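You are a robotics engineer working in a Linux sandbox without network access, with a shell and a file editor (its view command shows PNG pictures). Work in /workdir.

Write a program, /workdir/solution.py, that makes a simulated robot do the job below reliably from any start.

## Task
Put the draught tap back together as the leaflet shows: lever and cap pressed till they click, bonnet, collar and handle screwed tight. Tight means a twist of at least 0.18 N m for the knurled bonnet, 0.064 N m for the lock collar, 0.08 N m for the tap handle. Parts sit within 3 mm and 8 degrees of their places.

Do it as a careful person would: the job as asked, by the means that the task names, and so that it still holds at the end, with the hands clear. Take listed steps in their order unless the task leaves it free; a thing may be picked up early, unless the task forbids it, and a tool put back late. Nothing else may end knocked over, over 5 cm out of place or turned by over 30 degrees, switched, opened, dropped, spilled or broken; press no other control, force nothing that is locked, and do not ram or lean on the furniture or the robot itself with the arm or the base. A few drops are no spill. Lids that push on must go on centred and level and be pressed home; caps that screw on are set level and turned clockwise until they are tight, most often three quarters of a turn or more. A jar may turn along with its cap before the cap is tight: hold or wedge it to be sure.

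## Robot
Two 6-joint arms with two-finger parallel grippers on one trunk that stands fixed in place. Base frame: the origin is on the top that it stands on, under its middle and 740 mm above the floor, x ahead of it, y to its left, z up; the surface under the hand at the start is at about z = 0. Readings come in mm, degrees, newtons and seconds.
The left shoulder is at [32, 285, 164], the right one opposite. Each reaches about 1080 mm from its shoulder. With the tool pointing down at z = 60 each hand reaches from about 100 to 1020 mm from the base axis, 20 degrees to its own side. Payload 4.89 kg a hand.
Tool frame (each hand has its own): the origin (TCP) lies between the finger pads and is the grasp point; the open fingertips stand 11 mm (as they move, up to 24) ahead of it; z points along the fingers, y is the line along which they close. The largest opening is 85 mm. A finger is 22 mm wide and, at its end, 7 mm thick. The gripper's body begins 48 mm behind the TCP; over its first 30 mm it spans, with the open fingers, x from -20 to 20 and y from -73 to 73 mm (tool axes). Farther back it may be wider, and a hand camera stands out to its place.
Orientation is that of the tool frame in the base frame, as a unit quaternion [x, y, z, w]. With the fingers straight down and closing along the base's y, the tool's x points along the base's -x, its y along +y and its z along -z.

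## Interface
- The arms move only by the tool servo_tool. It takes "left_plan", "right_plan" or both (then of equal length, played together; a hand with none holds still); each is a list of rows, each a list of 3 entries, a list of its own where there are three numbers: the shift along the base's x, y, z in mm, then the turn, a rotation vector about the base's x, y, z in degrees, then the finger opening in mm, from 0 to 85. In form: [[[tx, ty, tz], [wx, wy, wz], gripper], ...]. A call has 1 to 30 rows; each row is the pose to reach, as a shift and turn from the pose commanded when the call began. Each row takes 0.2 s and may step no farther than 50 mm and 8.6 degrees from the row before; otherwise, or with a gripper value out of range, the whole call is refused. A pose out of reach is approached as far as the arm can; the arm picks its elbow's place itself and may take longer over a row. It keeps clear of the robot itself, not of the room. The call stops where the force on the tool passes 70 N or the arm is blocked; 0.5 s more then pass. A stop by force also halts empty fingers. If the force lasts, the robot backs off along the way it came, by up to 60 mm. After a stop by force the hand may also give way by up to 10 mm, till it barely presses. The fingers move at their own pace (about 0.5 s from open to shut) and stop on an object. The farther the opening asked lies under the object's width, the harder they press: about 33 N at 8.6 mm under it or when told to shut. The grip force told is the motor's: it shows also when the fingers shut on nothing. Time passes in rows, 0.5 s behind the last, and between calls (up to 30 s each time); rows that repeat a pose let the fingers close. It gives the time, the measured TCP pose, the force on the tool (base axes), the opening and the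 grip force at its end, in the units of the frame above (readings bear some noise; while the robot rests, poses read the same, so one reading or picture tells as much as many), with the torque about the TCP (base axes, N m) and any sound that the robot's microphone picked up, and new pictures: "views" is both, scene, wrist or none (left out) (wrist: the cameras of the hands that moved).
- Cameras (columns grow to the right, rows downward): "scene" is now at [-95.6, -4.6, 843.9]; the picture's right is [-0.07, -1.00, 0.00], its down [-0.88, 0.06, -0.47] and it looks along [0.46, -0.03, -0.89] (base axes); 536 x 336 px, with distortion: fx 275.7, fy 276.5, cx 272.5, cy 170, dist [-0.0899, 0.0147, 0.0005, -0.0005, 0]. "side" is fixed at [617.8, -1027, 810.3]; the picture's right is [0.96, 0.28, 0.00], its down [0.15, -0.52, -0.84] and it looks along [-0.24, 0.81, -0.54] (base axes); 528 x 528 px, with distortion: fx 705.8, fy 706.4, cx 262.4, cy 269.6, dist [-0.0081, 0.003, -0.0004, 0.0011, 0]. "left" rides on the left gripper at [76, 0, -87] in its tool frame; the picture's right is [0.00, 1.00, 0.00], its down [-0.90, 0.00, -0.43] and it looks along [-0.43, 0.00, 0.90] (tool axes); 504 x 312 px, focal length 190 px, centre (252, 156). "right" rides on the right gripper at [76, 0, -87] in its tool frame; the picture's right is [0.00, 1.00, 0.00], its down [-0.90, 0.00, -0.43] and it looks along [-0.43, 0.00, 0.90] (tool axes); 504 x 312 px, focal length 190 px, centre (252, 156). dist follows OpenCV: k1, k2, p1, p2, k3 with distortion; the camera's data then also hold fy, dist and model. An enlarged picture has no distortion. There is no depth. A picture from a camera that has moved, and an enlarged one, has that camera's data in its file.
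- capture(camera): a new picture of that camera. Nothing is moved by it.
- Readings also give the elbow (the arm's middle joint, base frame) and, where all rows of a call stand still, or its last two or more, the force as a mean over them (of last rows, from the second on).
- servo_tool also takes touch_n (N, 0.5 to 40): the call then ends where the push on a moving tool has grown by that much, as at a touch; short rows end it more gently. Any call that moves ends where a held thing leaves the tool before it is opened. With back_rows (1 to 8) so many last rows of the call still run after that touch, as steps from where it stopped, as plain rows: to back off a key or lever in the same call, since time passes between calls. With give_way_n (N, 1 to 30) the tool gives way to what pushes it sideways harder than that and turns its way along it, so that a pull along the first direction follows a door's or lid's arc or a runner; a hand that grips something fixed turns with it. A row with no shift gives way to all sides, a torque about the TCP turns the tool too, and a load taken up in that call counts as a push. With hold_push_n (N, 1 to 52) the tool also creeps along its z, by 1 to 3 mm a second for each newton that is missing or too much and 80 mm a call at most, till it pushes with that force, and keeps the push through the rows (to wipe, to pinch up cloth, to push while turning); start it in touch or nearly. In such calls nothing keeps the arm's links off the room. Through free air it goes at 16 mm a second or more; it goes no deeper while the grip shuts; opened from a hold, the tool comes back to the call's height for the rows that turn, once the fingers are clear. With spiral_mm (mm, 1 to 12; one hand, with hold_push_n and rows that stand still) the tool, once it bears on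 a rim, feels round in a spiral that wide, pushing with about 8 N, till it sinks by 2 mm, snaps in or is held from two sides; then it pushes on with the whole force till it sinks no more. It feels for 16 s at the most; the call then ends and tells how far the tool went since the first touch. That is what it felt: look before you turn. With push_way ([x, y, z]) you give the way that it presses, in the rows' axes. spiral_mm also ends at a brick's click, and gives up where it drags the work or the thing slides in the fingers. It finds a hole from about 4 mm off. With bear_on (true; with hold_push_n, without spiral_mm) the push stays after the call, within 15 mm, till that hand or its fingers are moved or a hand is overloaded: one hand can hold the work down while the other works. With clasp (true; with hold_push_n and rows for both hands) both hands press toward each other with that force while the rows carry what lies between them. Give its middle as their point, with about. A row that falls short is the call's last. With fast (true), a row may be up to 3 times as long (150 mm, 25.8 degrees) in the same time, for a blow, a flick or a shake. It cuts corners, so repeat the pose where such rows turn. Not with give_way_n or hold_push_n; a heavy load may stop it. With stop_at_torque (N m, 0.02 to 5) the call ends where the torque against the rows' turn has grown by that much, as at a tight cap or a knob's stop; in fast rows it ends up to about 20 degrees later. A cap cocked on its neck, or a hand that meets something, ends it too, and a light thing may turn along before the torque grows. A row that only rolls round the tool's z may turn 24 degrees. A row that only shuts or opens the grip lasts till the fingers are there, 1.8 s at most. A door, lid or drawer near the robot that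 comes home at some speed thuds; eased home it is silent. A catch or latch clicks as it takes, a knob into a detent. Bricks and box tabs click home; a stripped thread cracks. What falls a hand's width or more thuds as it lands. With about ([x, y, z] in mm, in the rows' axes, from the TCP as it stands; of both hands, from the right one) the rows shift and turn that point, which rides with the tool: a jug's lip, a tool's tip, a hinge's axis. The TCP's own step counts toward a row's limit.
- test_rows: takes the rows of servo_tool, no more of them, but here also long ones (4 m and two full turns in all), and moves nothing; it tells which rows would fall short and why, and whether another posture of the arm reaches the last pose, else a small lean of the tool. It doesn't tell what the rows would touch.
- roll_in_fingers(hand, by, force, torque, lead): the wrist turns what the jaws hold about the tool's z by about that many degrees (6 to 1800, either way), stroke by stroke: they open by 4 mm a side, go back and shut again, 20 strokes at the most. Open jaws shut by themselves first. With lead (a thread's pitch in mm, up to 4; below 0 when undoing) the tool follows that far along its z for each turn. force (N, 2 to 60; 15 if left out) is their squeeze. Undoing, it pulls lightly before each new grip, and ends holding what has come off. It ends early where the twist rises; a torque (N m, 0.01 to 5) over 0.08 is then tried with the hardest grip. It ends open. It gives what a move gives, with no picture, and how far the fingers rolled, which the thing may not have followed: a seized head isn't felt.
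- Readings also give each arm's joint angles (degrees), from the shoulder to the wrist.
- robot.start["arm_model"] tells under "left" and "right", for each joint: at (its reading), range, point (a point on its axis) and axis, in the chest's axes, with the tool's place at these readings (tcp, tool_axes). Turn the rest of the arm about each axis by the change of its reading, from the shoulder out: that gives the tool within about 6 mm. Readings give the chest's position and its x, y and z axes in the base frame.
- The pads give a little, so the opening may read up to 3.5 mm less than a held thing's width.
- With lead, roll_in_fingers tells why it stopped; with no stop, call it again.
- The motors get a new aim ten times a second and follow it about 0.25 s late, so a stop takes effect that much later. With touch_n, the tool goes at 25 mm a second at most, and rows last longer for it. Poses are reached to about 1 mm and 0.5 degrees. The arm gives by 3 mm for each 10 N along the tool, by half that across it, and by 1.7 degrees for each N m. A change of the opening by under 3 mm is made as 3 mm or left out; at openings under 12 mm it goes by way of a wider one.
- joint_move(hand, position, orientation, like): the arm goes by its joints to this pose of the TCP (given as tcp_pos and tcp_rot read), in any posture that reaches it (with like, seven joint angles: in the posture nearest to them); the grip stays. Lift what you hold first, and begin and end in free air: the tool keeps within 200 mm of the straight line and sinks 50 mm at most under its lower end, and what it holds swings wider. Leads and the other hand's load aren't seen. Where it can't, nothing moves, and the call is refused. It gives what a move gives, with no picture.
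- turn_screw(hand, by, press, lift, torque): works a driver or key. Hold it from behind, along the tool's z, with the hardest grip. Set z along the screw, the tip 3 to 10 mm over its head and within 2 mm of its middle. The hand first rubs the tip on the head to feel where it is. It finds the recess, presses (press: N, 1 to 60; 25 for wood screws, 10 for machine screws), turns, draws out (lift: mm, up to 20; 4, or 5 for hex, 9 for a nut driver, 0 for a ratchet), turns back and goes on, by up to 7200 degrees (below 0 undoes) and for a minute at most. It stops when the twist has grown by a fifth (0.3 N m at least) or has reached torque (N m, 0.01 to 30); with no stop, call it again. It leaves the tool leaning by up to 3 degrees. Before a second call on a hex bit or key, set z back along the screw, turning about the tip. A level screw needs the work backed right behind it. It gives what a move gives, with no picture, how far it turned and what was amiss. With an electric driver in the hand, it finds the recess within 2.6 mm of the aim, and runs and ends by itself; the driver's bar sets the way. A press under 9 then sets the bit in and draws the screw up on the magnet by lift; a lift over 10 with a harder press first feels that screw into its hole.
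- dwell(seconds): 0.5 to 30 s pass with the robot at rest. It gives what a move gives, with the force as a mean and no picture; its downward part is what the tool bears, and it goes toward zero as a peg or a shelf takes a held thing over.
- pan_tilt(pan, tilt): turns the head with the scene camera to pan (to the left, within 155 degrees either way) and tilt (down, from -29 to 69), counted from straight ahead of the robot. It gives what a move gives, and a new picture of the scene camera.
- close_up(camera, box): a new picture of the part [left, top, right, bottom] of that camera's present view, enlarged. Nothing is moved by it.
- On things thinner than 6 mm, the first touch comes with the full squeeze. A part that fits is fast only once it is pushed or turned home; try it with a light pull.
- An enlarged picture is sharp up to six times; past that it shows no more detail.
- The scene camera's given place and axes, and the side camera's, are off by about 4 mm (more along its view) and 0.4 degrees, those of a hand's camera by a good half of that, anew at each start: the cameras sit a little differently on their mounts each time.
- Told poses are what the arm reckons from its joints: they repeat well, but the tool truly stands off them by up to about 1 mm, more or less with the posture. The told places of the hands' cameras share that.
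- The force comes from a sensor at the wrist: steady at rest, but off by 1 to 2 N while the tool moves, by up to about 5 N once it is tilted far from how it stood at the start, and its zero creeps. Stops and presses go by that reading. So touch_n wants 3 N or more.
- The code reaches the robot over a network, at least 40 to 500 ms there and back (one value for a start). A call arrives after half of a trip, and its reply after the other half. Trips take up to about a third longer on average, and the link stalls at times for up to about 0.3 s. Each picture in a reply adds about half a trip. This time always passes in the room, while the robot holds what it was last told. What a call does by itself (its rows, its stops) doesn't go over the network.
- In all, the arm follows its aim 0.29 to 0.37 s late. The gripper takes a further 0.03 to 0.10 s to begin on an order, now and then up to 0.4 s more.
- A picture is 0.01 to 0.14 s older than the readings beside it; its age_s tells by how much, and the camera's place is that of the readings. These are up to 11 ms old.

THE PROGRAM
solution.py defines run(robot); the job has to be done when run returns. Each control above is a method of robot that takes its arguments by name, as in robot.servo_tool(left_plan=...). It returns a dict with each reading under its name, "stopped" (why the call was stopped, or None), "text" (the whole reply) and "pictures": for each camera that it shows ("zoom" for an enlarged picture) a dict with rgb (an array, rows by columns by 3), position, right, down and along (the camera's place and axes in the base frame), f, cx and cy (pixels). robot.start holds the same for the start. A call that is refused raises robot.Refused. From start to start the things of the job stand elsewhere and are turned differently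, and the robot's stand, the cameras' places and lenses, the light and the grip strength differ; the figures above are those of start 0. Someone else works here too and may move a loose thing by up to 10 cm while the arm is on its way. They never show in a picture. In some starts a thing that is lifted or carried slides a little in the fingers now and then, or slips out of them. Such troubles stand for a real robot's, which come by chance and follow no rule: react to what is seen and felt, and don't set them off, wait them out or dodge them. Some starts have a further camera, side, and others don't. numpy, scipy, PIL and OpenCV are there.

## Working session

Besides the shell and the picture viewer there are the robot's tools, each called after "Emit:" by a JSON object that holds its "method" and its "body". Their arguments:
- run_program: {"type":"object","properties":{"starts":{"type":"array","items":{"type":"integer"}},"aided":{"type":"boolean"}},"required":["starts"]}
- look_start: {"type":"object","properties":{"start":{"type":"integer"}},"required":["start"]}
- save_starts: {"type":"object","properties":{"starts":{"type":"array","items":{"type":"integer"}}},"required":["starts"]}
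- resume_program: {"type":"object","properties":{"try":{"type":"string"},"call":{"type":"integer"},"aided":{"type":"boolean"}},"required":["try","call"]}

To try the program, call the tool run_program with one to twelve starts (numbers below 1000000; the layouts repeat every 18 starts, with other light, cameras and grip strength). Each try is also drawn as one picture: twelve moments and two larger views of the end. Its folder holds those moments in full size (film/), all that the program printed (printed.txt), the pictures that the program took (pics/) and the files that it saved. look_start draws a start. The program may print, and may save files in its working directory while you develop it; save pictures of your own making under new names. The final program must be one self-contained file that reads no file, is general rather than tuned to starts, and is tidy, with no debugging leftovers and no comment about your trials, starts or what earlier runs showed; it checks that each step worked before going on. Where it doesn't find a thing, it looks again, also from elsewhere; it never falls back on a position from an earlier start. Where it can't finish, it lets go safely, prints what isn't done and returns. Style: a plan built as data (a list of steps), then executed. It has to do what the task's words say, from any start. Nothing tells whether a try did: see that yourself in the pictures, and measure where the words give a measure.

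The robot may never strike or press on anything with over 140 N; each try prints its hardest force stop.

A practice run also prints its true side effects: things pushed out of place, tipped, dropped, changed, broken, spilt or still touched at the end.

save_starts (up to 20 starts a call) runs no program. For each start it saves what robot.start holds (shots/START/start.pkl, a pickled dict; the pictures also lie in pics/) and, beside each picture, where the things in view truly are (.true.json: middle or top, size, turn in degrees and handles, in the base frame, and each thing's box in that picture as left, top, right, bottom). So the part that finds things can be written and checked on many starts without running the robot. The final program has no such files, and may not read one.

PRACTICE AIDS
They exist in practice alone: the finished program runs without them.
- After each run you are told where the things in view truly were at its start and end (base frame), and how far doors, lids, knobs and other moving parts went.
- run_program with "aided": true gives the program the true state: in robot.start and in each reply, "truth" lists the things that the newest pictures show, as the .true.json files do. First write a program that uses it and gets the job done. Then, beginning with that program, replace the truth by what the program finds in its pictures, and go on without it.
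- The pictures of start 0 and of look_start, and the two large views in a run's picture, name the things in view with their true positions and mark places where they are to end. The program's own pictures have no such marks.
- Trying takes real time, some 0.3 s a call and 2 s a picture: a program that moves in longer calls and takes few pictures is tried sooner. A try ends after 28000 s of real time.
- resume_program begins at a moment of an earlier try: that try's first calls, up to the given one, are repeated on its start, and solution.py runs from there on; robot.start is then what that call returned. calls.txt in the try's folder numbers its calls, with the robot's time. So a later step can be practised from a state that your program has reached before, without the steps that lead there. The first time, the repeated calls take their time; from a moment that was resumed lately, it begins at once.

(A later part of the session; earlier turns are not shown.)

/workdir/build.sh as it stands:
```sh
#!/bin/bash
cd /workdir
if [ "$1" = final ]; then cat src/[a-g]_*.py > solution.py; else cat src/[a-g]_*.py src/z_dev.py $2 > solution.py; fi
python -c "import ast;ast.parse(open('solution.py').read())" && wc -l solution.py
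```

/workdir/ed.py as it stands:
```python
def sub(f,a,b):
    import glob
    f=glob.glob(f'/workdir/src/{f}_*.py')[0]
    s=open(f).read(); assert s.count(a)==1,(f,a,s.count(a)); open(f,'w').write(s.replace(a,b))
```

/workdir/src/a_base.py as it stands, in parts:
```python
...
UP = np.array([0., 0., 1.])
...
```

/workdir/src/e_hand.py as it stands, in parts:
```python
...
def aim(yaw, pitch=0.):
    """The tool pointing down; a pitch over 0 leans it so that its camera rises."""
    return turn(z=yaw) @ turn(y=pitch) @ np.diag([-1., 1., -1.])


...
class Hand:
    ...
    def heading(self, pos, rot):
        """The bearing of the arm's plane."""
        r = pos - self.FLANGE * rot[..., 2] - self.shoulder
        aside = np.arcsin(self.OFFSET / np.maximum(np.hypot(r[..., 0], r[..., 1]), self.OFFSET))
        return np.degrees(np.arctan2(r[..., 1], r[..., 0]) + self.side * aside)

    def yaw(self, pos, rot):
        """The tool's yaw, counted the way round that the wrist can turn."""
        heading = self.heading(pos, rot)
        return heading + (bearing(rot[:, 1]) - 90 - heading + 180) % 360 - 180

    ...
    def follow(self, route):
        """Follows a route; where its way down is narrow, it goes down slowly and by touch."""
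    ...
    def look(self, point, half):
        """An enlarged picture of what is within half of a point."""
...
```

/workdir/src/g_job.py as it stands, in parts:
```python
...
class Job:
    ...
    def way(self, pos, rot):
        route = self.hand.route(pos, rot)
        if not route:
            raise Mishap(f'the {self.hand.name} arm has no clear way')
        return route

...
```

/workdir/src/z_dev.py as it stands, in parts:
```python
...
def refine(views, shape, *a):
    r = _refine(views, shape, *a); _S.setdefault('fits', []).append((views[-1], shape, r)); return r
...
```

```bash
cd /workdir && cat src/e_hand.py src/f_sight.py
```

```text
# ---------------------------------------------------------------- the hands

class Mishap(Exception):
    """A step did not come off."""


class Miss(Mishap):
    """A hand did not get to a place, or did not get the part there."""


class Slip(Mishap):
    """The held part has left the fingers."""


class DeadEnd(Mishap):
    """Trying again would not help."""


def aim(yaw, pitch=0.):
    """The tool pointing down; a pitch over 0 leans it so that its camera rises."""
    return turn(z=yaw) @ turn(y=pitch) @ np.diag([-1., 1., -1.])


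def fingertip(opening):
    """How far the fingertips stand ahead of the TCP."""
    return np.interp(opening, [17, 30, 40, 50, 60, 85], [24, 23.2, 22.3, 20.9, 18.7, 10.6])


def hand_balls(opening):
    """Balls (x, y, z, radius) that stand for the hand in its own frame, with more to spare farther back."""
    y, tip = opening / 2, fingertip(min(opening, 40))
    finger = [(x, y + 3.5, tip - z, 3.5) for x in (-7.5, 0, 7.5) for z in (3.5, 9, 16, 24, 32)]
    finger += [(x, y + 7, tip - z, 6.5) for x in (-3, 3) for z in (12, 20, 28)]
    finger += [(x, y + out, tip - z, r) for x in (-6, 6) for out, z, r in ((9, 48, 14), (21, 53, 14), (27, 72, 16))]
    finger += [(0, 52, -70, 23), (0, 22, -72, 25)]
    body = [(0, 0, -125, 46), (0, 0, -165, 48), (0, 0, -200, 55), (-42, 0, -99, 26), (80, 0, -98, 28)]
    return np.array([(x, side * y, z, r) for x, y, z, r in finger for side in (1, -1)] + body, float)


class Hand:
    """One arm with its gripper and camera; pos and rot are the pose that it was last sent to."""
    FLANGE, KNUCKLE, OFFSET, UPPER, FORE = 242, 100, 134, 425, 392

    def __init__(self, robot, name, room):
        self.robot, self.name, self.room, self.reply = robot, name, room, robot.start
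        self.side = 1 if name == 'left' else -1
        self.shoulder = np.add(robot.start['arm_model'][name]['point'][0], robot.start['chest position'])
        self.pos, self.rot = self.start = self.measured()
        self.lens = robot.start['pictures'][name]
        self.camera = (self.lens['position'] - self.pos) @ self.rot
        self.opening, self.mount, self.neck = min(self.read('width'), 85), np.zeros(6), None
        self.part = self.held = None
        self.heard, self.back, self.parked = '', [], self.shoulder * [1, 1, 0] + [390, -20 * self.side, 400]
        links, _ = self.links(self.parked[None], aim(0)[None])
        self.other_arm = [(a * [1, -1, 1], b * [1, -1, 1], radius + 25) for a, b, radius in links]

    @property
    def gap(self):
        """How far apart the fingers are."""
        return self.part.span(self.held.axis) if self.part else self.opening

    @property
    def load(self):
        """Balls that stand for what the hand holds."""
        return self.part.balls(self.held) if self.part else None

    def read(self, what):
        return np.array(self.reply[f'{self.name}_{what}'], float)

    def measured(self):
        return self.read('tcp_pos'), Rot.from_quat(self.read('tcp_rot')).as_matrix()

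    def heading(self, pos, rot):
        """The bearing of the arm's plane."""
        r = pos - self.FLANGE * rot[..., 2] - self.shoulder
        aside = np.arcsin(self.OFFSET / np.maximum(np.hypot(r[..., 0], r[..., 1]), self.OFFSET))
        return np.degrees(np.arctan2(r[..., 1], r[..., 0]) + self.side * aside)

    def yaw(self, pos, rot):
        """The tool's yaw, counted the way round that the wrist can turn."""
        heading = self.heading(pos, rot)
        return heading + (bearing(rot[:, 1]) - 90 - heading + 180) % 360 - 180

    def links(self, pos, rot):
        """The arm's links (ends and radius) from foot to wrist at each pose, and whether it reaches that pose."""
        heading = np.radians(self.heading(pos, rot))
        out = np.c_[np.cos(heading), np.sin(heading), 0 * heading]
        left, shoulder = np.cross(UP, out), np.broadcast_to(self.shoulder, out.shape)
        link, aside = np.cross(rot[..., 2], left), self.side * self.OFFSET * left
        wrist = pos - self.FLANGE * rot[..., 2]
        knuckle = wrist - self.KNUCKLE * unit(link)
        cuff = knuckle + aside
        span, ahead = np.linalg.norm(cuff - shoulder, axis=1), unit(cuff - shoulder)
        along = (span ** 2 + self.UPPER ** 2 - self.FORE ** 2) / (2 * span)
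        elbow = shoulder + ahead * along[:, None]
        elbow += np.cross(ahead, left) * np.sqrt(np.maximum(self.UPPER ** 2 - along ** 2, 0))[:, None]
        reached = (span > 140) & (span < self.UPPER + self.FORE - 20) & (((wrist - shoulder) * out).sum(1) > 60)
        reached &= (np.linalg.norm(link, axis=1) > .5) & ((rot[..., 0] * unit(link)).sum(1) < np.cos(np.radians(12)))
        return [(shoulder * [1, 1, 0], shoulder, 95), (shoulder, shoulder - aside, 90),
                (shoulder - aside, elbow - aside, 69), (elbow, cuff, 45), (cuff, knuckle, 50),
                (knuckle, wrist, 50)], reached

    def clearance(self, poses, opening, solids, load=None):
        """The free room round the arm, the hand and its load at each pose; far below 0 where it is out of reach."""
        pos, rot = (np.array(a) for a in zip(*poses))
        links, reached = self.links(pos, rot)
        own = hand_balls(opening)
        arm = np.stack([a + t * (b - a) for a, b, _ in links[3:] for t in (.5, .75, 1)], 1)
        balls = np.concatenate([pos[:, None] + own[:, :3] @ rot.transpose(0, 2, 1), arm], 1)
        radii = np.r_[own[:, 3], [60, 60, 72], [72] * 6]
        room = (balls[..., 2] - radii)[:, radii > 7].min(1) + 6
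        for some, near in ((np.s_[-18:], self.other_arm), (np.s_[-6:], links[:3]), (np.s_[-18:-9], links[:4])):
            for a, b, radius in near:
                ray, step = balls[:, some] - a[:, None], (b - a)[:, None]
                t = np.clip((ray * step).sum(2) / (step * step).sum(2), 0, 1)
                apart = np.linalg.norm(ray - t[..., None] * step, axis=2) - radii[some]
                room = np.minimum(room, apart.min(1) - radius)
        if load is not None:
            balls = np.concatenate([balls, pos[:, None] + load[:, :3] @ rot.transpose(0, 2, 1)], 1)
            radii = np.r_[radii, load[:, 3]]
        for solid in solids:
            room = np.minimum(room, (solid.distance(balls) - radii).min(1))
        return np.where(reached, room, -99)

    def shafts(self, poses, opening, solids):
        """The least free room on the way straight down to each pose."""
        column = [(pos + UP * up, rot) for pos, rot in poses for up in (0, 12, 30, 55, 90, 130)]
        return self.clearance(column, opening, solids, self.load).reshape(len(poses), -1).min(1)

    def rows(self, poses):
        """Poses as a plan of shifts and turns from the present one."""
        rows, last = [], np.zeros(3)
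        for pos, rot in poses:
            w = Rot.from_matrix(rot @ self.rot.T).as_rotvec(degrees=True)
            last = min((w + more * unit(w) for more in (0, -360, 360)), key=lambda v: np.linalg.norm(v - last))
            rows.append([(pos - self.pos).tolist(), last.tolist(), float(self.opening)])
        return {f'{self.name}_plan': rows}

    def play(self, poses, **how):
        """Moves through poses, one to a row; tells whether the move was stopped."""
        try:
            self.reply = self.robot.servo_tool(**self.rows(poses), **how)
        except self.robot.Refused as refusal:
            raise Mishap(f'a move was refused ({refusal})')
        self.pos, self.rot = poses[-1]
        self.heard += ''.join(line for line in self.reply['text'].splitlines() if line.startswith('heard'))
        stopped = bool(self.reply['stopped']) or 'out of reach' in self.reply['text']
        if stopped or 'hold_push_n' in how:
            self.pos, self.rot = self.measured()
        if self.part and self.read('width') < self.gap / 2:
            self.part = self.held = None
            raise Slip('it slipped out of the fingers')
        return stopped

    def steps(self, poses, stride):
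        """The way through poses in rows that are short enough."""
        rows = []
        for (p0, r0), (p1, r1) in zip([(self.pos, self.rot), *poses], poses):
            w = Rot.from_matrix(r1 @ r0.T).as_rotvec(degrees=True)
            n = int(max(np.linalg.norm(p1 - p0) / stride, np.linalg.norm(w) / 8.2)) + 1
            rows += [(p0 + (p1 - p0) * t, turn(*w * t) @ r0) for t in np.arange(1, n + 1) / n]
        return rows

    def go(self, poses, stride=45, **how):
        """Follows a way and lets the arm settle at its end; tells whether it was stopped."""
        rows = self.steps(poses, stride)
        rows += rows[-1:]
        chunks = np.array_split(np.arange(len(rows)), (len(rows) + 19) // 20)
        return any(self.play([rows[i] for i in chunk], **how) for chunk in chunks)

    def shift(self, by, stride=45, **how):
        return self.go([(self.pos + by, self.rot)], stride, **how)

    def fingers(self, opening):
        self.opening = opening
        self.play([(self.pos, self.rot)])

    def arc(self, pos, rot, height):
        """Poses from over the tool to over a goal, swinging round the arm's base at one height."""
        ends, foot = [(self.pos, self.rot), (pos, rot)], self.shoulder * [1, 1, 0]
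        polar = np.array([(np.hypot(*(p - foot)[:2]), bearing(p - foot), self.yaw(p, r)) for p, r in ends])
        first, last = (turn(z=-yaw) @ r for (_, r), yaw in zip(ends, polar[:, 2]))
        lean = Rot.from_matrix(last @ first.T).as_rotvec(degrees=True)
        length, angle = np.hypot(*(pos - self.pos)[:2]), abs(polar[1, 2] - polar[0, 2]) + np.linalg.norm(lean)
        n = int(max(length / 38, angle / 8)) + 1
        poses = []
        for t in np.linspace(0, 1, n + 1):
            far, swing, yaw = polar[0] + t * (polar[1] - polar[0])
            poses.append((foot + turn(z=swing) @ [far, 0, height], turn(z=yaw) @ turn(*lean * t) @ first))
        return poses

    def route(self, pos, rot, then=()):
        """The lowest clear way to a pose, straight up, across and straight down; None if there is none."""
        solids, refusals = self.room.solids(), 0
        for height in np.arange(max(self.pos[2], pos[2]), 460, 25):
            arc = self.arc(pos, rot, height)
            room = self.clearance(arc, self.gap, solids, self.load)
            if room.min() > max(3, min(14, room[0] - 2, room[-1] - 2)):
                check = [*arc[:-1:len(arc) // 12 + 1], arc[-1], (pos, rot), *then]
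                if 'fall short' not in self.robot.test_rows(**self.rows(check))['text']:
                    return [*arc, (pos, rot)]
                refusals += 1
                if refusals == 2:
                    return None
        return None

    def follow(self, route):
        """Follows a route; where its way down is narrow, it goes down slowly and by touch."""
        self.back, end = route[-2::-1] or route, route[-1:]
        care = {'touch_n': 8} if self.shafts(end, self.gap, self.room.fixture(*FIXTURES))[0] < 8 else {}
        stopped = care and self.go(self.back[::-1])
        for poses in (end if care else route, end):
            if stopped or self.go(poses, **care):
                break
            off = self.read('tcp_pos') - self.pos
            if np.linalg.norm(off) < 1.5:
                self.pos = self.pos + .3 * off
                return
            self.pos, self.rot = self.measured()
        self.room.bumps.append(Solid(end[0][0] * [1, 1, 0], (0, 0, 20), 40))
        raise Miss(f'the {self.name} arm was held up on its way')

    def park(self):
        """Moves the hand out of the way; where it is hemmed in, it first goes back the way it came."""
        goal = self.parked, aim(0)
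        if np.linalg.norm(self.pos - self.parked) > 20:
            route = self.route(*goal)
            if not route and self.back:
                self.follow(self.back)
            self.follow(route or self.route(*goal) or [*self.arc(*goal, 420), goal])

    def look(self, point, half):
        """An enlarged picture of what is within half of a point."""
        whole = View(self.lens, self.mount)
        point = self.start[0] + self.start[1] @ ((point - self.pos) @ self.rot)
        right, down = whole.axes[:, 0], unit(np.cross(point - whole.eye, whole.axes[:, 0]))
        uv = whole.project(point + half * np.array([right, -right, down, -down]))
        size = np.array(whole.rgb.shape[1::-1])
        span = size * np.clip((np.ptp(uv, axis=0) / size).max(), 1 / 6, 1)
        corner = np.clip((uv.min(0) + uv.max(0) - span) / 2, 0, size - span)
        box = [int(v) for v in np.round([*corner, *corner + span])]
        return View(self.robot.close_up(camera=self.name, box=box)['pictures']['zoom'], self.mount)


# ---------------------------------------------------------------- telling how a part lies

def tinted(view, part, pose):
    """Whether the picture has the part's tint where the pose puts it; where its face glares, its rim still shows it."""
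    ring = part.width / 2 * CIRCLE @ across(pose.axis)
    rings = np.array([pose.at(h * part.shape.height) + out * ring for h, out in ((.6, .8), (.7, .96), (.9, .8))])
    shares = {k: m.mean() for k, m in tints(view.sample(rings), np.median(view.rgb, axis=(0, 1))).items()}
    colour = max(shares['blue'], shares['yellow'], shares['red'])
    plain = {'': colour < .3, 'black': colour + shares['white'] < .35, 'white': shares['white'] > .25 and colour < .12}
    return plain[part.tint] if part.tint in plain else shares[part.tint] > .12


def nearby(part, pose, yaws, leans):
    """The pose of a lying part, turned and tipped a little about its middle."""
    if abs(pose.axis[2]) > .7:
        axis = UP * np.sign(pose.axis[2])
        return [Pose(pose.at(part.middle) - part.middle * axis, axis)]
    axes = [turn(z=bearing(pose.axis) + yaw) @ turn(y=slant(pose.axis) + lean) @ UP for yaw in yaws for lean in leans]
    return [Pose(pose.at(part.middle) - part.middle * axis, axis) for axis in axes]


def pick_out(view, part, spot, reach):
    """The likeliest pose of a part that rests within reach of a spot, or None."""
    on_end = [part.resting(spot, lean) for lean in (0, 180)]
    lying = [part.resting(spot, part.lies, yaw) for yaw in range(0, 360, 6)]
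    fits = []
    for poses in (on_end, lying) if part.stands else (lying,):
        for rough in match(view, part.shape, poses, reach, .7, bold=1)[:3]:
            close = match(view, part.shape, nearby(part, rough, (-4, -2, 0, 2, 4), (0, 16, -16)), 3, .25)[0]
            fit = refine([view], part.shape, close, (2, 2, 4, 1, 1, 3))
            if match(view, part.shape, [close], 0, .25, bold=2)[0].score > .85 and tinted(view, part, fit):
                fits.append(Pose(fit.base, fit.axis, (fit.score + close.score) / 2))
        if any(fit.score > GOOD for fit in fits):
            break

    def merit(fit):
        return fit.score + part.stands * (.03 * fit.axis[2] - .015 * abs(fit.base[2] + part.lowest(fit.axis) - spot[2]))

    return max(fits, default=None, key=merit)


def mistaken(view, part, pose):
    """Whether a weak fit is really something else: the corner of a bright plate, or a dull part that fits better."""
    if part is SEAT and abs(pose.axis[2]) < .7:
        return pose.score < .5
    spot = np.r_[pose.at(part.middle)[:2], pose.base[2] + part.lowest(pose.axis)]
    rivals = (pick_out(view, other, spot, 8) for other in (BONNET, CAP) if other is not part)
    return pose.score < GOOD and any(rival and rival.score > max(GOOD, pose.score + .1) for rival in rivals)


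def pin_down(first, second, part, pose, room):
    """A pose from one view, made exact by a second that also tells which end is up; None if it isn't there."""
    poses = nearby(part, pose, (0,), range(-24, 25, 4))
    if part.sided and abs(pose.axis[2]) > .7 and slant(unit(second.eye - pose.base)) > 20:
        poses.append(poses[0].flipped(part.shape.height))
    seen = max(match(second, part.shape, poses, 9, .25), key=lambda fit: fit.score + .025 * fit.axis[2])
    middle = meeting([first.eye, second.eye], [pose.at(part.middle), seen.at(part.middle)])
    tilt = 3 if abs(pose.axis[2]) < .7 else .3
    fit = Pose(middle - part.middle * seen.axis, seen.axis)
    fit = refine([first, second], part.shape, fit, (2, 2, 2, tilt, tilt, 3))
    fit = match(second, part.shape, [room.settle(part, fit)], 4, .15)[0]
    fit = refine([second], part.shape, fit, (1, 1, .05, .02, .02, 2))
    return fit if fit.score > FAIR else None


def in_fingers(view, part, pose, rot):
    """The pose of a held part, which may have slid or turned between the pads."""
    middle, side = pose.at(part.middle), np.cross(rot[:, 1], pose.axis)
    if part.stands:
        view.veils = [Solid(middle + y * rot[:, 1] * (part.width / 2 + 4), (40, 4.9, 60), axes=rot) for y in (1, -1)]

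    def best(angles):
        axes = [turn(*rot[:, 1] * a) @ pose.axis for a in angles]
        seen = match(view, part.shape, [Pose(middle - part.middle * axis, axis) for axis in axes], 12, .2)[0]
        planes = side, unit(view.eye - middle), rot[:, 2]
        middles = [view.onto(seen.at(part.middle), middle, normal) for normal in planes]
        fits = [refine([view], part.shape, Pose(m - part.middle * seen.axis, seen.axis), (1, .3, 1, .3, 1, .3), rot)
                for m in middles]
        return max(fits, key=lambda fit: fit.score + .03 * (fit is fits[0]))

    fit, turned = best([0]), best(range(-48, 49, 4))
    if turned.score > fit.score + .07:
        fit = turned
    if abs((fit.at(part.middle) - middle) @ side) < 1.6 and fit.axis @ pose.axis > np.cos(np.radians(4)):
        slid = (view.onto(fit.at(part.middle), middle, side) - middle) @ pose.axis
        return Pose(pose.at(slid), pose.axis, fit.score)
    return fit
```

```bash
cd /workdir && sed -n 1,290p src/g_job.py
```

```text
# ---------------------------------------------------------------- the job

TORQUE_NOISE = .02
WOUND = 160         # how far the wrist winds back for a clockwise stroke, and turns on past its middle
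HANDLING = 1000     # the cost of having to put a part down and take it anew

# Where a hand's camera looks down, so as to cover all of the table within reach.
SEARCHED = [(170, 290), (170, -290), (120, 0), (20, 150), (20, -150), (400, 280), (400, -280), (280, 0),
            (260, 460), (260, -460), (580, 440), (580, -440)]


@dataclass
class Option:
    """A pose that a hand might go to."""
    cost: float
    hand: Hand
    pos: np.ndarray
    rot: np.ndarray
    gap: float


def lean_in_hand(axis):
    """The pitch of the tool at which a part with this axis in the tool's frame is upright."""
    return np.degrees(np.arctan2(axis[0], -axis[2]))


def handlings(part, axis):
    """How often a part that is held with this axis must be put down before it can be fitted."""
    lean = 90 if abs(axis[1]) > .7 else abs(lean_in_hand(axis))
    return int(lean > 50) if not part.stands else int(np.searchsorted([8, 55, 140], lean))


def grips(part, pose, hands):
    """The ways to take a part, the pads a little above what it rests on."""
    foot, ways = pose.base[2] + part.lowest(pose.axis), []

    def astride(yaws, pitches, high, asides=(0,)):
        for yaw, pitch, aside in product(yaws, pitches, asides):
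            point = pose.at(part.middle) * [1, 1, 0] + UP * (foot + high)
            ahead = 6 * np.sign(pitch) - pitch / 13 + aside
            ways.append((yaw, pitch, point + ahead * turn(z=yaw)[:, 0], 5 * abs(aside)))

    if abs(pose.axis[2]) > .7:
        astride(range(0, 360, 15), (0,), part.bite, (0, 4, -4, 7, -7))
        pitches = (15, -15, 30, -30) if pose.axis[2] > 0 else (45, -45)
        astride(range(0, 360, 15), pitches, part.bite if part is HANDLE else 1.2)
    else:
        along, pitches = bearing(pose.axis) + np.array([0, 180]), (0, 15, -15, 30, -30, 45, 52) + (-45,) * part.stands
        for yaw, pitch, spare in product(along, pitches, (0, 4, 8, 11) if part.middle > 20 else (0,)):
            point = pose.at(spare + (max(part.bite, 11.5) if abs(pitch) >= 45 else max(part.middle, part.bite - 6)))
            ways.append((yaw, pitch, np.r_[point[:2], max(foot + 1.2, point[2] - part.width / 2)], 5 * spare))
        if not part.stands:
            astride(along + 90, (0,), 2.3, (0, 3, -3, 6, -6))
            astride(along + 90, (15, -15, 24, -24), 2)
        elif part.middle < 20:
            astride(along + 90, (0, 15, -15, 30, -30), 11)
    options = []
    for yaw, pitch, point, extra in ways:
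        rot = aim(yaw, pitch)
        span = part.span(pose.axis @ rot)
        cost = HANDLING * handlings(part, pose.axis @ rot) + abs(pitch) + extra + span
        pos = point - rot @ [-11 * np.sign(pitch), 0, fingertip(span)]
        x, _, z = (pose.at(BALL_AT) - pos) @ rot
        to_ball = np.hypot(max(abs(x) - 11, 0), max(z - fingertip(span), 0))
        if part is not LEVER or span > 2 * BALL_RADIUS or to_ball > BALL_RADIUS:
            options += [Option(cost + 20 * (9 - play), hand, pos, rot, span + play)
                        for hand in hands for play in (9, 4)]
    return options


class Job:
    """The steps of the job; one hand works at a time while the other is parked."""

    def __init__(self, robot):
        self.robot, self.room = robot, Room()
        self.hands = {name: Hand(robot, name, self.room) for name in ('left', 'right')}
        self.hand, self.top, self.left_at, self.left_way = self.hands['right'], 0., None, 0 * UP

    # ---- getting about

    def rank(self, options, but=None):
        """The options that a hand can come straight down to, cheapest first."""
        solids, ranked = self.room.solids(but), []
        for hand, gap in dict.fromkeys((option.hand, option.gap) for option in options):
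            own = [option for option in options if option.hand is hand and option.gap == gap]
            for option, room in zip(own, hand.shafts([(option.pos, option.rot) for option in own], gap, solids)):
                swing = abs(hand.yaw(option.pos, option.rot) - hand.yaw(hand.pos, hand.rot))
                effort = swing / 20 + 10 * (hand is not self.hand) + np.linalg.norm(option.pos - hand.shoulder) / 10
                if room > .3:
                    ranked.append((option.cost + effort + 8 * max(0, 12 - room) + HANDLING * (room < 1.5), option))
        return [option for _, option in sorted(ranked, key=lambda pair: pair[0])]

    def go_to(self, options, over=0., but=None, suits=lambda option: True):
        """Brings a hand to, or over, the best option that it has a way to; None if there is none."""
        refused = []
        for option in self.rank(options, but):
            hand = option.hand
            if refused.count(hand) >= 12 or not suits(option):
                continue
            if hand is not self.hand:
                self.hand.park()
                self.hand = hand
            if not hand.part:
                hand.opening = option.gap
            route = hand.route(option.pos + UP * over, option.rot, [(option.pos, option.rot)])
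            if route:
                hand.follow(route)
                return option
            refused.append(hand)
        return None

    def look_down(self, point, half, hands=None):
        """A hand camera's picture, from nearly straight above, of what is within half of a point."""
        solids, options = self.room.solids(point), []
        for hand, yaw, rise in product(hands or self.hands.values(), range(0, 360, 20), (0, 45, 90, 150)):
            height, rot = np.clip(3.2 * half, 170, 380) + rise, aim(yaw)
            eye = point + UP * height + rot[:, 0] * max(.08 * height, half - .22 * height)
            hidden = not self.room.in_sight(eye, point, solids)
            options.append(Option(rise / 3 + 100 * hidden, hand, eye - rot @ hand.camera, rot, 30))
        with suppress(Mishap):
            option = self.go_to(options)
            return option and option.hand.look(point, half)

    # ---- getting to know the table

    def survey(self, pan=0):
        """Maps the table with the head's camera."""
        self.clear_off()
        whole = View(self.robot.pan_tilt(pan=pan, tilt=69)['pictures']['scene'])
        uv = whole.project([(x, y, 0) for x in (-90, 740) for y in (-600, 600)]).clip(0, whole.rgb.shape[1::-1])
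        low, span = uv.min(0), np.ptp(uv, axis=0)
        boxes = [np.r_[low + span * corner, low + span * np.add(corner, .53)] for corner in product((0, .47), repeat=2)]
        tiles = [self.robot.close_up(camera='scene', box=[int(v) for v in box])['pictures']['zoom'] for box in boxes]
        self.room.take_in(Map([View(tile) for tile in tiles]))

    def scan(self, spot):
        """Maps a piece of the table with a hand's camera."""
        view = self.look_down(spot * [1, 1, 0], 150)
        if view:
            self.room.take_in(Map([view]))

    def find_tap(self):
        for pan in (0, 25, -25):
            self.survey(pan)
            if len(self.room.places) == len(FIXTURES):
                break
        if 'tap' not in self.room.places:
            raise Mishap('the tap is nowhere to be seen')

    def measure_neck(self, name):
        """Finds the tap's neck as one hand reckons it, and how that hand's camera sits on its mount."""
        hand, neck = self.hands[name], self.room.places['tap'][0] + UP * RIM

        def sight(view, reach):
            poses = [Pose(neck + unit(view.eye - neck) * d, UP) for d in range(-8, 9, 4)]
            return match(view, NECK, poses, reach, .2)[0]

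        def solve(views, fits, leeway):
            def miss(x):
                errors = [(View(view.pic, x[:6]).project(neck + x[6:]) - view.project(fit.base)) / view.f * 150
                          for view, fit in zip(views, fits) if fit.score > FAIR]
                return np.r_[np.ravel(errors) / .1, x / [3, 3, 5, .4, .4, .4, 20, 20, leeway]]
            x = least_squares(miss, np.zeros(9), loss='soft_l1').x
            return x[:6], neck + x[6:]

        for reach in (28, 60):
            view = self.look_down(neck, reach + 14, [hand])
            seen = view and sight(view, reach)
            if seen and seen.score > GOOD:
                break
        else:
            raise Mishap(f"the {name} hand's camera does not show the tap's neck")
        neck, views = view.onto(seen.base, neck), [view]
        for yaw, height in ((-140, 130), (-140, 40), (-45, 40), (45, 40), (140, 40)):
            hand.opening, pos = 40, neck + UP * height
            hand.follow(self.way(pos, aim(hand.heading(pos, aim(0)) + yaw)))
            views.append(hand.look(neck, 24))
        fits = [refine([view], NECK, sight(view, 9), (3, 3, 3, .1, .1, .1)) for view in views]
        hand.mount, neck = solve(views, fits, 1)

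        hand.opening = 0
        hand.go([(neck + UP * (fingertip(0) + 7) + 7 * hand.rot[:, 0], hand.rot)], 4)
        if hand.shift(-12 * UP, .8, touch_n=4):
            neck[2] = hand.pos[2] - fingertip(0)
        hand.shift(20 * UP)
        views = [View(view.pic, hand.mount) for view in views]
        fits = [refine([view], NECK, Pose(neck, UP), (1, 1, 1, .1, .1, .1)) for view in views]
        hand.mount, hand.neck = solve(views, fits, .1)
        if sum(fit.score > FAIR for fit in fits) < 4:
            raise Mishap(f"the {name} hand's pictures of the neck do not agree")
        self.room.align(hand.neck)

    def way(self, pos, rot):
        route = self.hand.route(pos, rot)
        if not route:
            raise Mishap(f'the {self.hand.name} arm has no clear way')
        return route

    # ---- fetching a part

    def spots(self, part):
        """Spots where a part may be, and how far from them; looks about as it runs out of them."""
        tap, yaw = self.room.places['tap']
        areas = [tap + turn(z=yaw) @ [110, 0, 0], None, *(np.array([x, y, 0.]) for x, y in SEARCHED), None]
        plates = [self.room.fixture(name)[0].middle for name in ('board', 'tap') if name in self.room.places]
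        tried = []
        if self.left_at is not None:
            tried.append(self.left_at)
            areas.insert(0, self.left_at)
            yield self.left_at, 28
        while True:
            fresh = [blob for blob in self.room.blobs if all(np.linalg.norm(blob.spot - spot) > 12 for spot in tried)]
            blob = max(fresh, key=lambda b: b.likeness(part), default=None)
            if blob and (blob.likeness(part) > .2 or not areas):
                tried.append(blob.spot)
                areas[:0] = [blob.spot] * bool(areas)
                yield blob.spot, 28
            elif plates and len(areas) <= len(SEARCHED) + len(plates) + 1:
                yield plates.pop(0), 62
            elif not areas:
                return
            elif areas[0] is None:
                areas.pop(0)
                self.survey()
            else:
                self.scan(areas.pop(0))

    def fetch(self, part):
        """Finds a part and lifts it; where that fails it looks again, and after a few times elsewhere."""
        for spot, reach in self.spots(part):
            shunned = []
            for _ in range(4):
                floor = self.room.floor(spot)
                view = self.look_down(floor + UP * max(spot[2], 9), reach + max(part.middle, 15))
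                if not view:
                    break
                view.hide(self.room.fixture('tap')[1:] + self.room.stack)
                pose = pick_out(view, part, floor, reach)
                if not pose or mistaken(view, part, pose):
                    break
                if pose.axis @ self.left_way < -.5 and (not part.sided or part is SEAT and abs(pose.axis[2]) < .7):
                    pose = pose.flipped(part.shape.height)
                spot, reach = pose.at(part.middle), 28
                self.room.note(part, pose)
                try:
                    return self.take(part, view, pose, shunned)
                except Miss as miss:
                    shunned.append(self.hand.rot)
                    print(f'{part.name}: {miss}; looking again')
        raise DeadEnd(f'the {part.name} cannot be found within reach')

    def take(self, part, first, pose, shunned):
        """Lifts a part that was seen in a first view, if possible not from a side that is shunned."""
        middle = pose.at(part.middle)
        floor = max(self.room.floor(point)[2] for point in (middle, pose.at(part.bite)))
        rough = part.resting(np.r_[middle[:2], floor], slant(pose.axis), bearing(pose.axis))
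        options, solids = grips(part, rough, self.hands.values()), self.room.solids(middle)
        over = (part.shape.height - part.bite if pose.axis[2] > .7 else 2 * part.shape.radius) + 12
        for option in options:
            eye = option.pos + UP * over + option.rot @ option.hand.camera
            option.cost += 60 * (not self.room.in_sight(eye, middle, solids))
            option.cost += 300 * sum(option.rot[:, 0] @ rot[:, 0] > .8 for rot in shunned) ** 2
        option = self.go_to(options, over, middle)
        if not option:
            raise Miss(f'no hand can get at the {part.name}')
        hand = option.hand
        exact = pin_down(first, hand.look(middle, 8 + max(part.middle, 14)), part, pose, self.room)
        if not exact:
            raise Miss(f'the {part.name} is no longer as it was seen')
        if exact.axis @ pose.axis < 0 and len(shunned) < 8:
            return self.take(part, first, exact, [*shunned, option.rot])
        goal = option.pos + exact.at(part.middle) - rough.at(part.middle)
        option = min(grips(part, exact, [hand]),
                     key=lambda grip: np.linalg.norm(grip.pos - goal) + 50 * np.linalg.norm(grip.rot - option.rot))
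        hand.go([(option.pos + UP * (over - 4), option.rot)])
        if hand.go([(option.pos, option.rot)], 3, touch_n=5) and hand.pos[2] > option.pos[2] + 1.5:
            hand.shift(over * UP)
            raise Miss(f'the fingers met something on their way down to the {part.name}')
        # Wide fingers reach out as they shut: their full squeeze has to wait till the part is off the table.
        span = part.span(exact.axis @ option.rot)
        hand.fingers(span - 3 if span > 40 else 0)
        held, width = exact.into(*hand.measured()), hand.read('width')
        if not -3.6 < width - span < 2.5:
            hand.fingers(option.gap)
            hand.shift(over * UP)
            raise Miss(f'the fingers closed to {width:.0f} mm, not on the {part.name}')
        axis = held.axis if abs(held.axis[1]) > .7 else unit(held.axis * [1, 0, 1])
        hand.part, hand.held = part, Pose(held.at(part.middle) * [1, 0, 1] - part.middle * axis, axis)
        self.room.blobs = [blob for blob in self.room.blobs if not blob.at(middle)]
        hand.shift(25 * UP, 8)
```

```bash
cd /workdir && sed -n 290,570p src/g_job.py; cat src/z_dev.py; cat lg.sh
```

```text
        hand.shift(25 * UP, 8)
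        if hand.opening:
            hand.fingers(0)

    def check_hold(self):
        """Looks at how the held part now sits in the fingers; tells whether it has left its axis."""
        hand, part = self.hand, self.hand.part
        pos, rot = hand.measured()
        pose = hand.held.out_of(pos, rot)
        fit = in_fingers(hand.look(pose.at(part.middle), 6 + max(part.middle, 14)), part, pose, rot)
        if fit.score < FAIR:
            return False
        hand.held = fit.into(pos, rot)
        return fit.axis is not pose.axis

    def put_down(self):
        """Puts the held part on a free spot of the table, such that it can be taken in a better way."""
        hand, part, held = self.hand, self.hand.part, self.hand.held
        lean, solids = lean_in_hand(held.axis), self.room.solids()
        pitches = [(lean + s + 180) % 360 - 180 for s in (0, part.lies, -part.lies, 180)[not part.stands:]]
        pitch = next((np.clip(p, -45, 52) for p in pitches if abs(p) < 62 and abs(held.axis[1]) < .7), 0)
        spots = np.array([(x, y, 0.) for x in range(140, 520, 40) for y in range(-320, 321, 40)
                          if np.hypot(x - hand.shoulder[0], abs(y) - abs(hand.shoulder[1])) > 340])
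        room = np.min([solid.distance(spots + 8 * UP) for solid in solids + self.room.bumps], axis=0)
        freest, options = sorted(zip(spots, room), key=lambda s: -min(s[1], 110))[:60], []
        for (spot, free), yaw in product(freest, range(0, 360, 30)):
            rot = aim(yaw, pitch)
            pose = held.out_of(np.zeros(3), rot)
            pads = [(rot @ [x, 0, fingertip(hand.gap)])[2] for x in (11, -11)]
            pos = spot - pose.at(part.middle) * [1, 1, 0] - UP * min(pose.base[2] + part.lowest(pose.axis), *pads)
            options.append(Option(np.linalg.norm(pos - hand.pos) / 10 - min(free, 110), hand, pos, rot, hand.gap))

        def better(option):
            pose = held.out_of(option.pos, option.rot)
            ways = grips(part, pose, [hand])
            best = min(way.cost for way in ways)
            ways = [(way.pos, way.rot) for way in ways if way.cost < best + 15]
            return hand.clearance(ways, part.width + 9, solids).max() > 5

        option = self.go_to(options, 15, suits=better) or self.go_to(options, 15)
        if not option:
            raise Mishap(f'there is no room to put the {part.name} down')
        hand.go([(option.pos - 8 * UP, option.rot)], 1.5, touch_n=3.5)
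        pose = self.let_go(30)
        self.left_at, self.left_way = pose.at(part.middle), pose.axis
        self.room.note(part, pose)

    def let_go(self, rise):
        """Opens the fingers and draws them up; tells where the part was left."""
        hand = self.hand
        pose, gap = hand.held.out_of(hand.pos, hand.rot), hand.gap
        hand.part = hand.held = None
        hand.fingers(gap + 9)
        hand.shift(rise * UP, 10)
        return pose

    # ---- fitting a part

    def height(self):
        """The held part's base over the neck's rim."""
        return self.hand.held.out_of(*self.hand.measured()).base[2] - self.hand.neck[2]

    def over_neck(self, part):
        """Holds the part upright over the neck, with the wrist wound back if it is to be screwed on."""
        hand = self.hand
        point, options = hand.neck + UP * (self.top + 14), []
        for wound in (WOUND,) if part.tight else range(-150, 151, 15):
            rot = aim(hand.heading(point, aim(0)) + wound)
            rot = Rot.align_vectors([UP], [rot @ hand.held.axis])[0].as_matrix() @ rot
            options.append(Option(0, hand, point - rot @ hand.held.base, rot, hand.gap))
        solids = [solid for solid in self.room.solids() if solid.distance(hand.neck) > 2]

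        def roomy(option):
            low = option.pos + UP * (part.home - self.top - 14)
            return part.stands or hand.clearance([(low, option.rot)], part.width, solids)[0] > 3

        if not self.go_to(options, suits=roomy):
            raise Mishap(f'the {part.name} cannot be brought over the tap')

    def set_on(self, part):
        """Lowers the held part till it rests where it belongs, feeling for the way in if it is caught."""
        hand = self.hand
        hand.heard = ''
        if self.check_hold():
            if handlings(part, hand.held.axis) > (abs(lean_in_hand(hand.held.axis)) < 20):
                raise Mishap(f'the {part.name} has turned in the fingers')
            self.over_neck(part)
        if not hand.shift((part.rest + 2.5 - self.height()) * UP, 2, touch_n=4):
            hand.shift(-13 * UP, .7, touch_n=3.5)
        if self.height() > part.rest + 1.5:
            hand.play([(hand.pos, hand.rot)] * 3, hold_push_n=7, spiral_mm=3, push_way=[0, 0, -1])
        if self.height() > part.rest + 4.5:
            raise Mishap(f'the {part.name} did not go in')

    def press(self, part):
        """Presses the part till it clicks: by its sides or, if it slides there, squared up and with the fingertips."""
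        hand, rise = self.hand, part.shape.height - part.bite + 30

        def clicks(depth, stride, force):
            hand.shift(-depth * UP, stride, touch_n=force)
            hand.go([hand.measured()])
            return 'snap' in hand.heard or 'click' in hand.heard

        if hand.part:
            clicked = clicks(self.height() - part.home + 7, 3.5, 25)
            self.let_go(rise)
            if clicked:
                return
        for force in (25, 35):
            for wound in (WOUND - 90, WOUND):
                self.regrip(part, part.home, wound)
            self.let_go(rise)
            hand.opening = 0
            hand.go([(hand.neck + UP * (part.rest + part.shape.height + fingertip(0) + 8), hand.rot)], 8)
            clicked = clicks(8 + part.rest - part.home + force / 3, 2, force)
            hand.shift(25 * UP)
            if clicked:
                return
        raise Mishap(f'the {part.name} did not click')

    def twist(self, angle, stride, **how):
        """Turns the hand clockwise round the neck, following the thread; tells how far it got and if it was stopped."""
        hand = self.hand
        pos, rot, yaw = hand.pos, hand.rot, hand.yaw(hand.pos, hand.rot)
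        angles = np.linspace(0, angle, int(np.ceil(abs(angle) / stride)) + 1)[1:]
        poses = [(hand.neck + turn(z=-a) @ (pos - hand.neck) - UP * max(a, 0) * PITCH / 360, turn(z=-a) @ rot)
                 for a in angles]
        stopped = any(hand.play(poses[i:i + 30], **how) for i in range(0, len(poses), 30))
        return yaw - hand.yaw(hand.pos, hand.rot), stopped

    def regrip(self, part, height, wound=WOUND):
        """Takes the part on the tap anew, with the hand upright and the wrist wound back."""
        hand = self.hand
        hand.part = None
        hand.fingers(max(part.width + 9, 29))
        pos = hand.neck + UP * (height + part.bite + fingertip(part.width))
        yaw = hand.yaw(hand.pos, hand.rot)
        if np.linalg.norm(hand.pos - pos) > .7 or hand.rot[2, 2] > -np.cos(np.radians(.5)):
            hand.go([(pos, aim(yaw))])
        self.twist(yaw - hand.heading(pos, aim(0)) - wound, 23)
        hand.part, hand.held = part, Pose(hand.neck + UP * height, UP).into(hand.pos, hand.rot)
        hand.fingers(0)

    def screw(self, part):
        """Starts the held part on its thread and turns it till it takes well over the twist that counts as tight."""
        hand, limit = self.hand, 1.25 * part.tight + .04
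        free = hand.read('ft_force')[2]
        hand.shift(-UP)
        turned, _ = self.twist(2 * WOUND, 8, stop_at_torque=limit)
        hand.shift(3 * UP, 1)
        if hand.read('ft_force')[2] > free - 2.5:
            if not part.sided:
                hand.held = hand.held.flipped(part.shape.height)
            raise Mishap(f"the {part.name}'s thread did not take" + ', so it may be upside down' * (not part.sided))
        hand.shift(-2 * UP)
        stops = taken = 0
        for _ in range(14):
            self.regrip(part, part.home if stops else max(part.home, part.rest - turned * PITCH / 360))
            angle, stopped = self.twist(2 * WOUND, 4 if stops else 18, stop_at_torque=limit)
            turned, stops = turned + angle, stopped * (stops + 1)
            if stops >= 2:
                taken = max(taken, self.tighten(part))
            if taken > part.tight + TORQUE_NOISE:
                break
        self.let_go(part.shape.height - part.bite + 10)
        if taken < part.tight:
            raise DeadEnd(f'the {part.name} does not come tight')
        print(f'{part.name}: it takes a twist of {taken:.2f} N m')

    def tighten(self, part):
        """Gives the part short strokes, as a weak grip needs many; tells the twist that it takes at rest."""
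        self.regrip(part, part.home)
        twists = [0.]
        while len(twists) < 25 and min(twists[-2:]) < part.tight + .05:
            self.twist(12, 4)
            twists.append(self.hand.read('ft_torque')[2])
        return sorted(twists)[-2]

    def drop(self, part):
        """Lets a part that has been set in the neck go."""
        self.let_go(self.top - part.rest + 18)

    def on_tap(self, part, least):
        """The part's base over the neck's rim, as the camera shows it from over the tap; None if it isn't there."""
        hand = self.hand
        poses = [Pose(hand.neck + UP * z, UP) for z in np.arange(part.home - 3.5, part.rest + 8, 1.5)]
        if part is SEAT:
            view = self.look_down(hand.neck, 20, [hand])
            return part.home if view and match(view, SEAT_BORE, poses, 1, .1)[0].score > GOOD else None
        pos = hand.neck + UP * (max(self.top, part.rest + part.shape.height) + 35)
        hand.opening = part.width + 9
        hand.follow(self.way(pos, aim(hand.yaw(hand.pos, hand.rot))))
        view = hand.look(hand.neck + UP * (part.home + part.middle + 3), 11 + max(part.middle, 14))
        fits = [refine([view], part.shape, pose, (.15, .15, 2, .3, .3, .3)) for pose in poses]
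        fit = max(fits, key=lambda fit: fit.score)
        return fit.base[2] - hand.neck[2] if fit.score > least else None

    def fit(self, part, drive):
        """Fetches a part, sets it on, drives it home and looks at it there, mending whatever goes wrong on the way."""
        brought = seated = driven = False
        self.left_at, self.left_way, setbacks = None, 0 * UP, []
        for _ in range(16):
            try:
                if self.hand.part:
                    self.put_down()
                    brought = False
                height = self.on_tap(part, FAIR if seated else GOOD) if brought else None
                if height is None:
                    brought = seated = driven = False
                    self.fetch(part)
                    if handlings(part, self.hand.held.axis):
                        continue
                    self.over_neck(part)
                    brought = True
                    self.set_on(part)
                elif height < part.home + 3 and (driven or drive == 'drop'):
                    self.top = max(self.top, part.home + part.shape.height)
                    self.room.stack = [Solid(self.hand.neck + UP * self.top / 2, (0, 0, self.top / 2), 13)]
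                    return
                elif height > part.rest + 3:
                    self.regrip(part, height)
                    self.over_neck(part)
                    self.set_on(part)
                elif drive == 'screw':
                    self.regrip(part, height)
                seated = True
                getattr(self, drive)(part)
                driven = True
            except Slip:
                self.left_at, self.left_way, seated = self.hand.pos * [1, 1, 0], 0 * UP, False
                brought = brought or np.hypot(*(self.left_at - self.hand.neck)[:2]) < 60
                print(f'{part.name}: it slipped out of the fingers; looking for it')
            except Mishap as mishap:
                setbacks.append(str(mishap))
                if isinstance(mishap, DeadEnd) or setbacks.count(str(mishap)) > 3:
                    raise
                print(f'{part.name}: {mishap}; trying again')
        raise Mishap(f'the {part.name} is not in its place')

    def clear_off(self):
        for hand in sorted(self.hands.values(), key=lambda h: h is not self.hand):
            hand.park()

    def give_up(self):
        """Puts down what is held and moves the hands away, as far as that can be done."""
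        for _ in range(3):
            with suppress(Mishap, self.robot.Refused):
                if self.hand.part:
                    self.put_down()
        with suppress(Mishap, self.robot.Refused):
            self.clear_off()


PLAN = [
    ('find the tap', 'find_tap', ()),
    ('measure the neck with the left hand', 'measure_neck', ('left',)),
    ('measure the neck with the right hand', 'measure_neck', ('right',)),
    ('drop in the ball seat', 'fit', (SEAT, 'drop')),
    ('press in the ball lever', 'fit', (LEVER, 'press')),
    ('put on the bearing cup', 'fit', (CUP, 'drop')),
    ('screw on the bonnet', 'fit', (BONNET, 'screw')),
    ('screw on the lock collar', 'fit', (COLLAR, 'screw')),
    ('screw on the handle', 'fit', (HANDLE, 'screw')),
    ('press on the cap', 'fit', (CAP, 'press')),
    ('move the hands clear', 'clear_off', ()),
]


def run(robot):
    job = Job(robot)
    for i, (words, action, arguments) in enumerate(PLAN):
        try:
            getattr(job, action)(*arguments)
        except Exception as trouble:
            print(f'Stopped: {trouble}. Not done: {"; ".join(step[0] for step in PLAN[i:])}.')
            job.give_up()
            return
        print(f'Done: {words}.')


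# ================= development only
import time as _time
np.set_printoptions(precision=2, suppress=True, linewidth=200)
_n = [0]; _S = {}
def _overlay(v, shape, pose, size=260):
    P, T = shape.edges(pose.base, pose.axis, v.eye, gap=1.2)
    uv = v.project(P); lo, hi = uv.min(0), uv.max(0); c = (lo + hi) / 2; half = (hi - lo).max() * .7; k = size / 2 / half
    A = np.array([[k, 0, size / 2 - k * (c[0] - .5)], [0, k, size / 2 - k * (c[1] - .5)]])
    im = cv2.warpAffine((255 * (v.rgb[:, :, ::-1] / 255.) ** .6).astype(np.uint8), A, (size, size), flags=cv2.INTER_CUBIC)
    for q in (uv - c) * k + size / 2: cv2.circle(im, (int(q[0] * 8), int(q[1] * 8)), 6, (0, 0, 255), -1, cv2.LINE_AA, 3)
    return im
def _save(tag, v, shape, pose):
    _n[0] += 1
    im = _overlay(v, shape, pose) if pose else cv2.resize(v.rgb[:, :, ::-1], (260, 161))
    cv2.putText(im, f'{pose.score:.2f}' if pose else 'none', (2, im.shape[0] - 5), 0, .5, (0, 255, 0), 1)
    cv2.imwrite(f'o{_n[0]:02d}_{tag}.png', im)
def _p(pose, part=None):
    return f'mid {pose.at(part.middle if part else 0)} slant {slant(pose.axis):.1f} yaw {bearing(pose.axis):.0f} score {pose.score:.2f}' if pose else 'None'
import builtins as _b
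def _log(*a):
    with open('log.txt', 'a') as f: _b.print(f"[{_S['calls']} t{_S['clock']:.0f}]", *a, file=f)
def print(s):
    _log('>>', s)
    if not s.startswith('Done') and 'takes a twist' not in s or 'clear' in s: _b.print(s[:110])
def _wrap(name, after):
    f = globals()[name]
    def g(*a):
        r = f(*a); after(r, *a); return r
    globals()[name] = g
def _a1(r, view, part, spot, reach): _log('pick_out', part.name, spot, reach, _p(r, part)); _save('pick', view, part.shape, r)
def _a2(r, first, second, part, pose, room): _log('pin_down', _p(r, part)); _save('pin', second, part.shape, r)
def _a3(r, view, part, pose, rot):
    _log('in_fingers shift', (r.at(part.middle) - pose.at(part.middle)) @ rot, 'lean %.1f' % (lean_in_hand(r.axis @ rot) - lean_in_hand(pose.axis @ rot)), 'score %.2f' % r.score); _save('hold', view, part.shape, r)
_wrap('pick_out', _a1); _wrap('pin_down', _a2); _wrap('in_fingers', _a3)
def _method(cls, name, after):
    f = getattr(cls, name)
    def g(self, *a, **k):
        r = f(self, *a, **k); after(self, r, *a, **k); return r
    setattr(cls, name, g)
def _st(h): return f"F {h.read('ft_force')} Tz {h.read('ft_torque')[2]:.2f} w {h.read('width')} gf {h.read('finger_force')}"
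_method(Job, 'measure_neck', lambda s, r, n: _log('neck', n, s.hand.neck, 'mount', s.hand.mount))
_method(Job, 'survey', lambda s, r, *a: _log('survey', {k: (v[0][:2], v[1]) for k, v in s.room.places.items()}, len(s.room.blobs)))
_method(Job, 'scan', lambda s, r, spot: _log('scan', spot, len(s.room.blobs)))
_method(Job, 'take', lambda s, r, *a: _log('took', s.hand.name, 'yaw %.0f' % s.hand.yaw(s.hand.pos, s.hand.rot), 'lean %.0f' % lean_in_hand(s.hand.held.axis), s.hand.held.base, _st(s.hand)))
_method(Job, 'put_down', lambda s, r: _log('put down', s.hand.pos))
_method(Job, 'set_on', lambda s, r, p: _log('set on %.2f (rest %.1f)' % (s.height(), p.rest), 'off', (s.hand.held.out_of(*s.hand.measured()).base - s.hand.neck)[:2], _st(s.hand)))
def _sh(h, r, by, *a, **k):
    if k.get('touch_n', 0) >= 25 and not h.part: _log('  toppress', r, 'tip %.1f' % (h.measured()[0][2] - 24 - h.neck[2]), h.heard, _st(h))
    if k.get('touch_n') and h.part and h.neck is not None: _log('  push', k['touch_n'], r, 'h %.2f' % (h.held.out_of(*h.measured()).base[2] - h.neck[2]), h.heard, _st(h))
_method(Hand, 'shift', _sh)
def _truth(part):
    for t in _S.get('truth') or []:
        if t['name'].endswith(part.name) or t['name'] == 'handle cap' and part is CAP: return np.array(t['centre'], float), t['tilt'], t['yaw']
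def _ch(s, r):
    t = _truth(s.hand.part)
    if t: _log('   true-est', (t[0] - s.hand.held.out_of(*s.hand.measured()).at(s.hand.part.middle)) @ s.hand.rot, 'tilt', t[1])
_method(Job, 'check_hold', _ch)
_method(Job, 'twist', lambda s, r, a, st, **k: a > 12 and s.hand.part and _log('  twist %.0f' % r[0], r[1], 'h %.1f' % s.height(), _st(s.hand), '' if 'torque' in (s.hand.reply['stopped'] or 'torque') else s.hand.reply['stopped']))
_refine = refine
def refine(views, shape, *a):
    r = _refine(views, shape, *a); _S.setdefault('fits', []).append((views[-1], shape, r)); return r
_tw = Job.twist
def _tw2(s, a, st, **k):
    r = _tw(s, a, st, **k)
    if a == 12: _S.setdefault('tz', []).append(float(s.hand.read('ft_torque')[2]))
    return r
Job.twist = _tw2
_method(Job, 'tighten', lambda s, r, p: _log('  tighten', np.array(_S.pop('tz'))))
def _on(s, r, part, least):
    if part is SEAT: return _log('on_tap seat', r, _truth(part))
    v, sh, fit = max([f for f in _S['fits'] if f[0] is _S['fits'][-1][0]], key=lambda f: f[2].score)
    _log('on_tap', r and round(r - part.home, 2), 'true', _truth(part), 'score %.2f' % fit.score, 'off', (fit.base - s.hand.neck)[:2], 'slant %.1f' % slant(fit.axis)); _save('tap', v, sh, fit)
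_method(Job, 'on_tap', _on)
class _Spy:
    def __init__(s, robot): s.r = robot; s.start = robot.start; s.Refused = robot.Refused; _S.update(calls=0, clock=0)
    def __getattr__(s, name):
        def g(**k):
            r = getattr(s.r, name)(**k); _S['calls'] += 1; _S['truth'] = r.get('truth'); _S['clock'] = r.get('clock', _S['clock'])
            odd = [l for l in r['text'].splitlines() if any(w in l for w in ('heard', 'out of reach', 'fall short', 'left the', 'slip', 'spiral'))]
            if r.get('stopped') and 'touch_n' not in k and 'stop_at_torque' not in k: odd.append(r['stopped'])
            if odd: _log('   !', name, ' | '.join(odd)[:260])
            return r
        return g
_run = run
def run(robot):
    t = _time.time(); _run(_Spy(robot)); _log('real %.0f s, cpu %.0f s' % (_time.time() - t, _time.process_time()))
_goto0 = Job.go_to
def _goto1(s, options, over=0., but=None, **k):
    r = _goto0(s, options, over, but, **k)
    if r and but is not None: _log('   grip cost %.0f room %.1f' % (r.cost, r.hand.shafts([(r.pos, r.rot)], r.gap, s.room.solids(but))[0]))
    return r
Job.go_to = _goto1
#!/bin/bash
d=$(ls -d runs/*start$1 | tail -1); cut -c1-${3:-150} $d/log.txt | grep -v ">> Done\|twist 320 False" | sed -n "${2:-1,200}p"
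```

```bash
cd /workdir && python - <<'EOF'
from ed import sub
sub('g', """        hand.opening = part.width + 9
        hand.follow(self.way(pos, aim(hand.yaw(hand.pos, hand.rot))))
        view = hand.look(hand.neck + UP * (part.home + part.middle + 3), 11 + max(part.middle, 14))
        fits = [refine([view], part.shape, pose, (.15, .15, 2, .3, .3, .3)) for pose in poses]
        fit = max(fits, key=lambda fit: fit.score)
        return fit.base[2] - hand.neck[2] if fit.score > least else None
""", """        hand.opening, yaw = part.width + 9, hand.yaw(hand.pos, hand.rot)
        for swing in (0, np.copysign(100, hand.heading(pos, aim(0)) - yaw)):
            hand.follow(self.way(pos, aim(yaw + swing)))
            view = hand.look(hand.neck + UP * (part.home + part.middle + 3), 11 + max(part.middle, 14))
            fits = [refine([view], part.shape, pose, (.15, .15, 2, .3, .3, .3)) for pose in poses]
            fit = max(fits, key=lambda fit: fit.score)
            if fit.score > least:
                return fit.base[2] - hand.neck[2]
        return None
""")
EOF
./build.sh dev
```

```text
1576 solution.py
```

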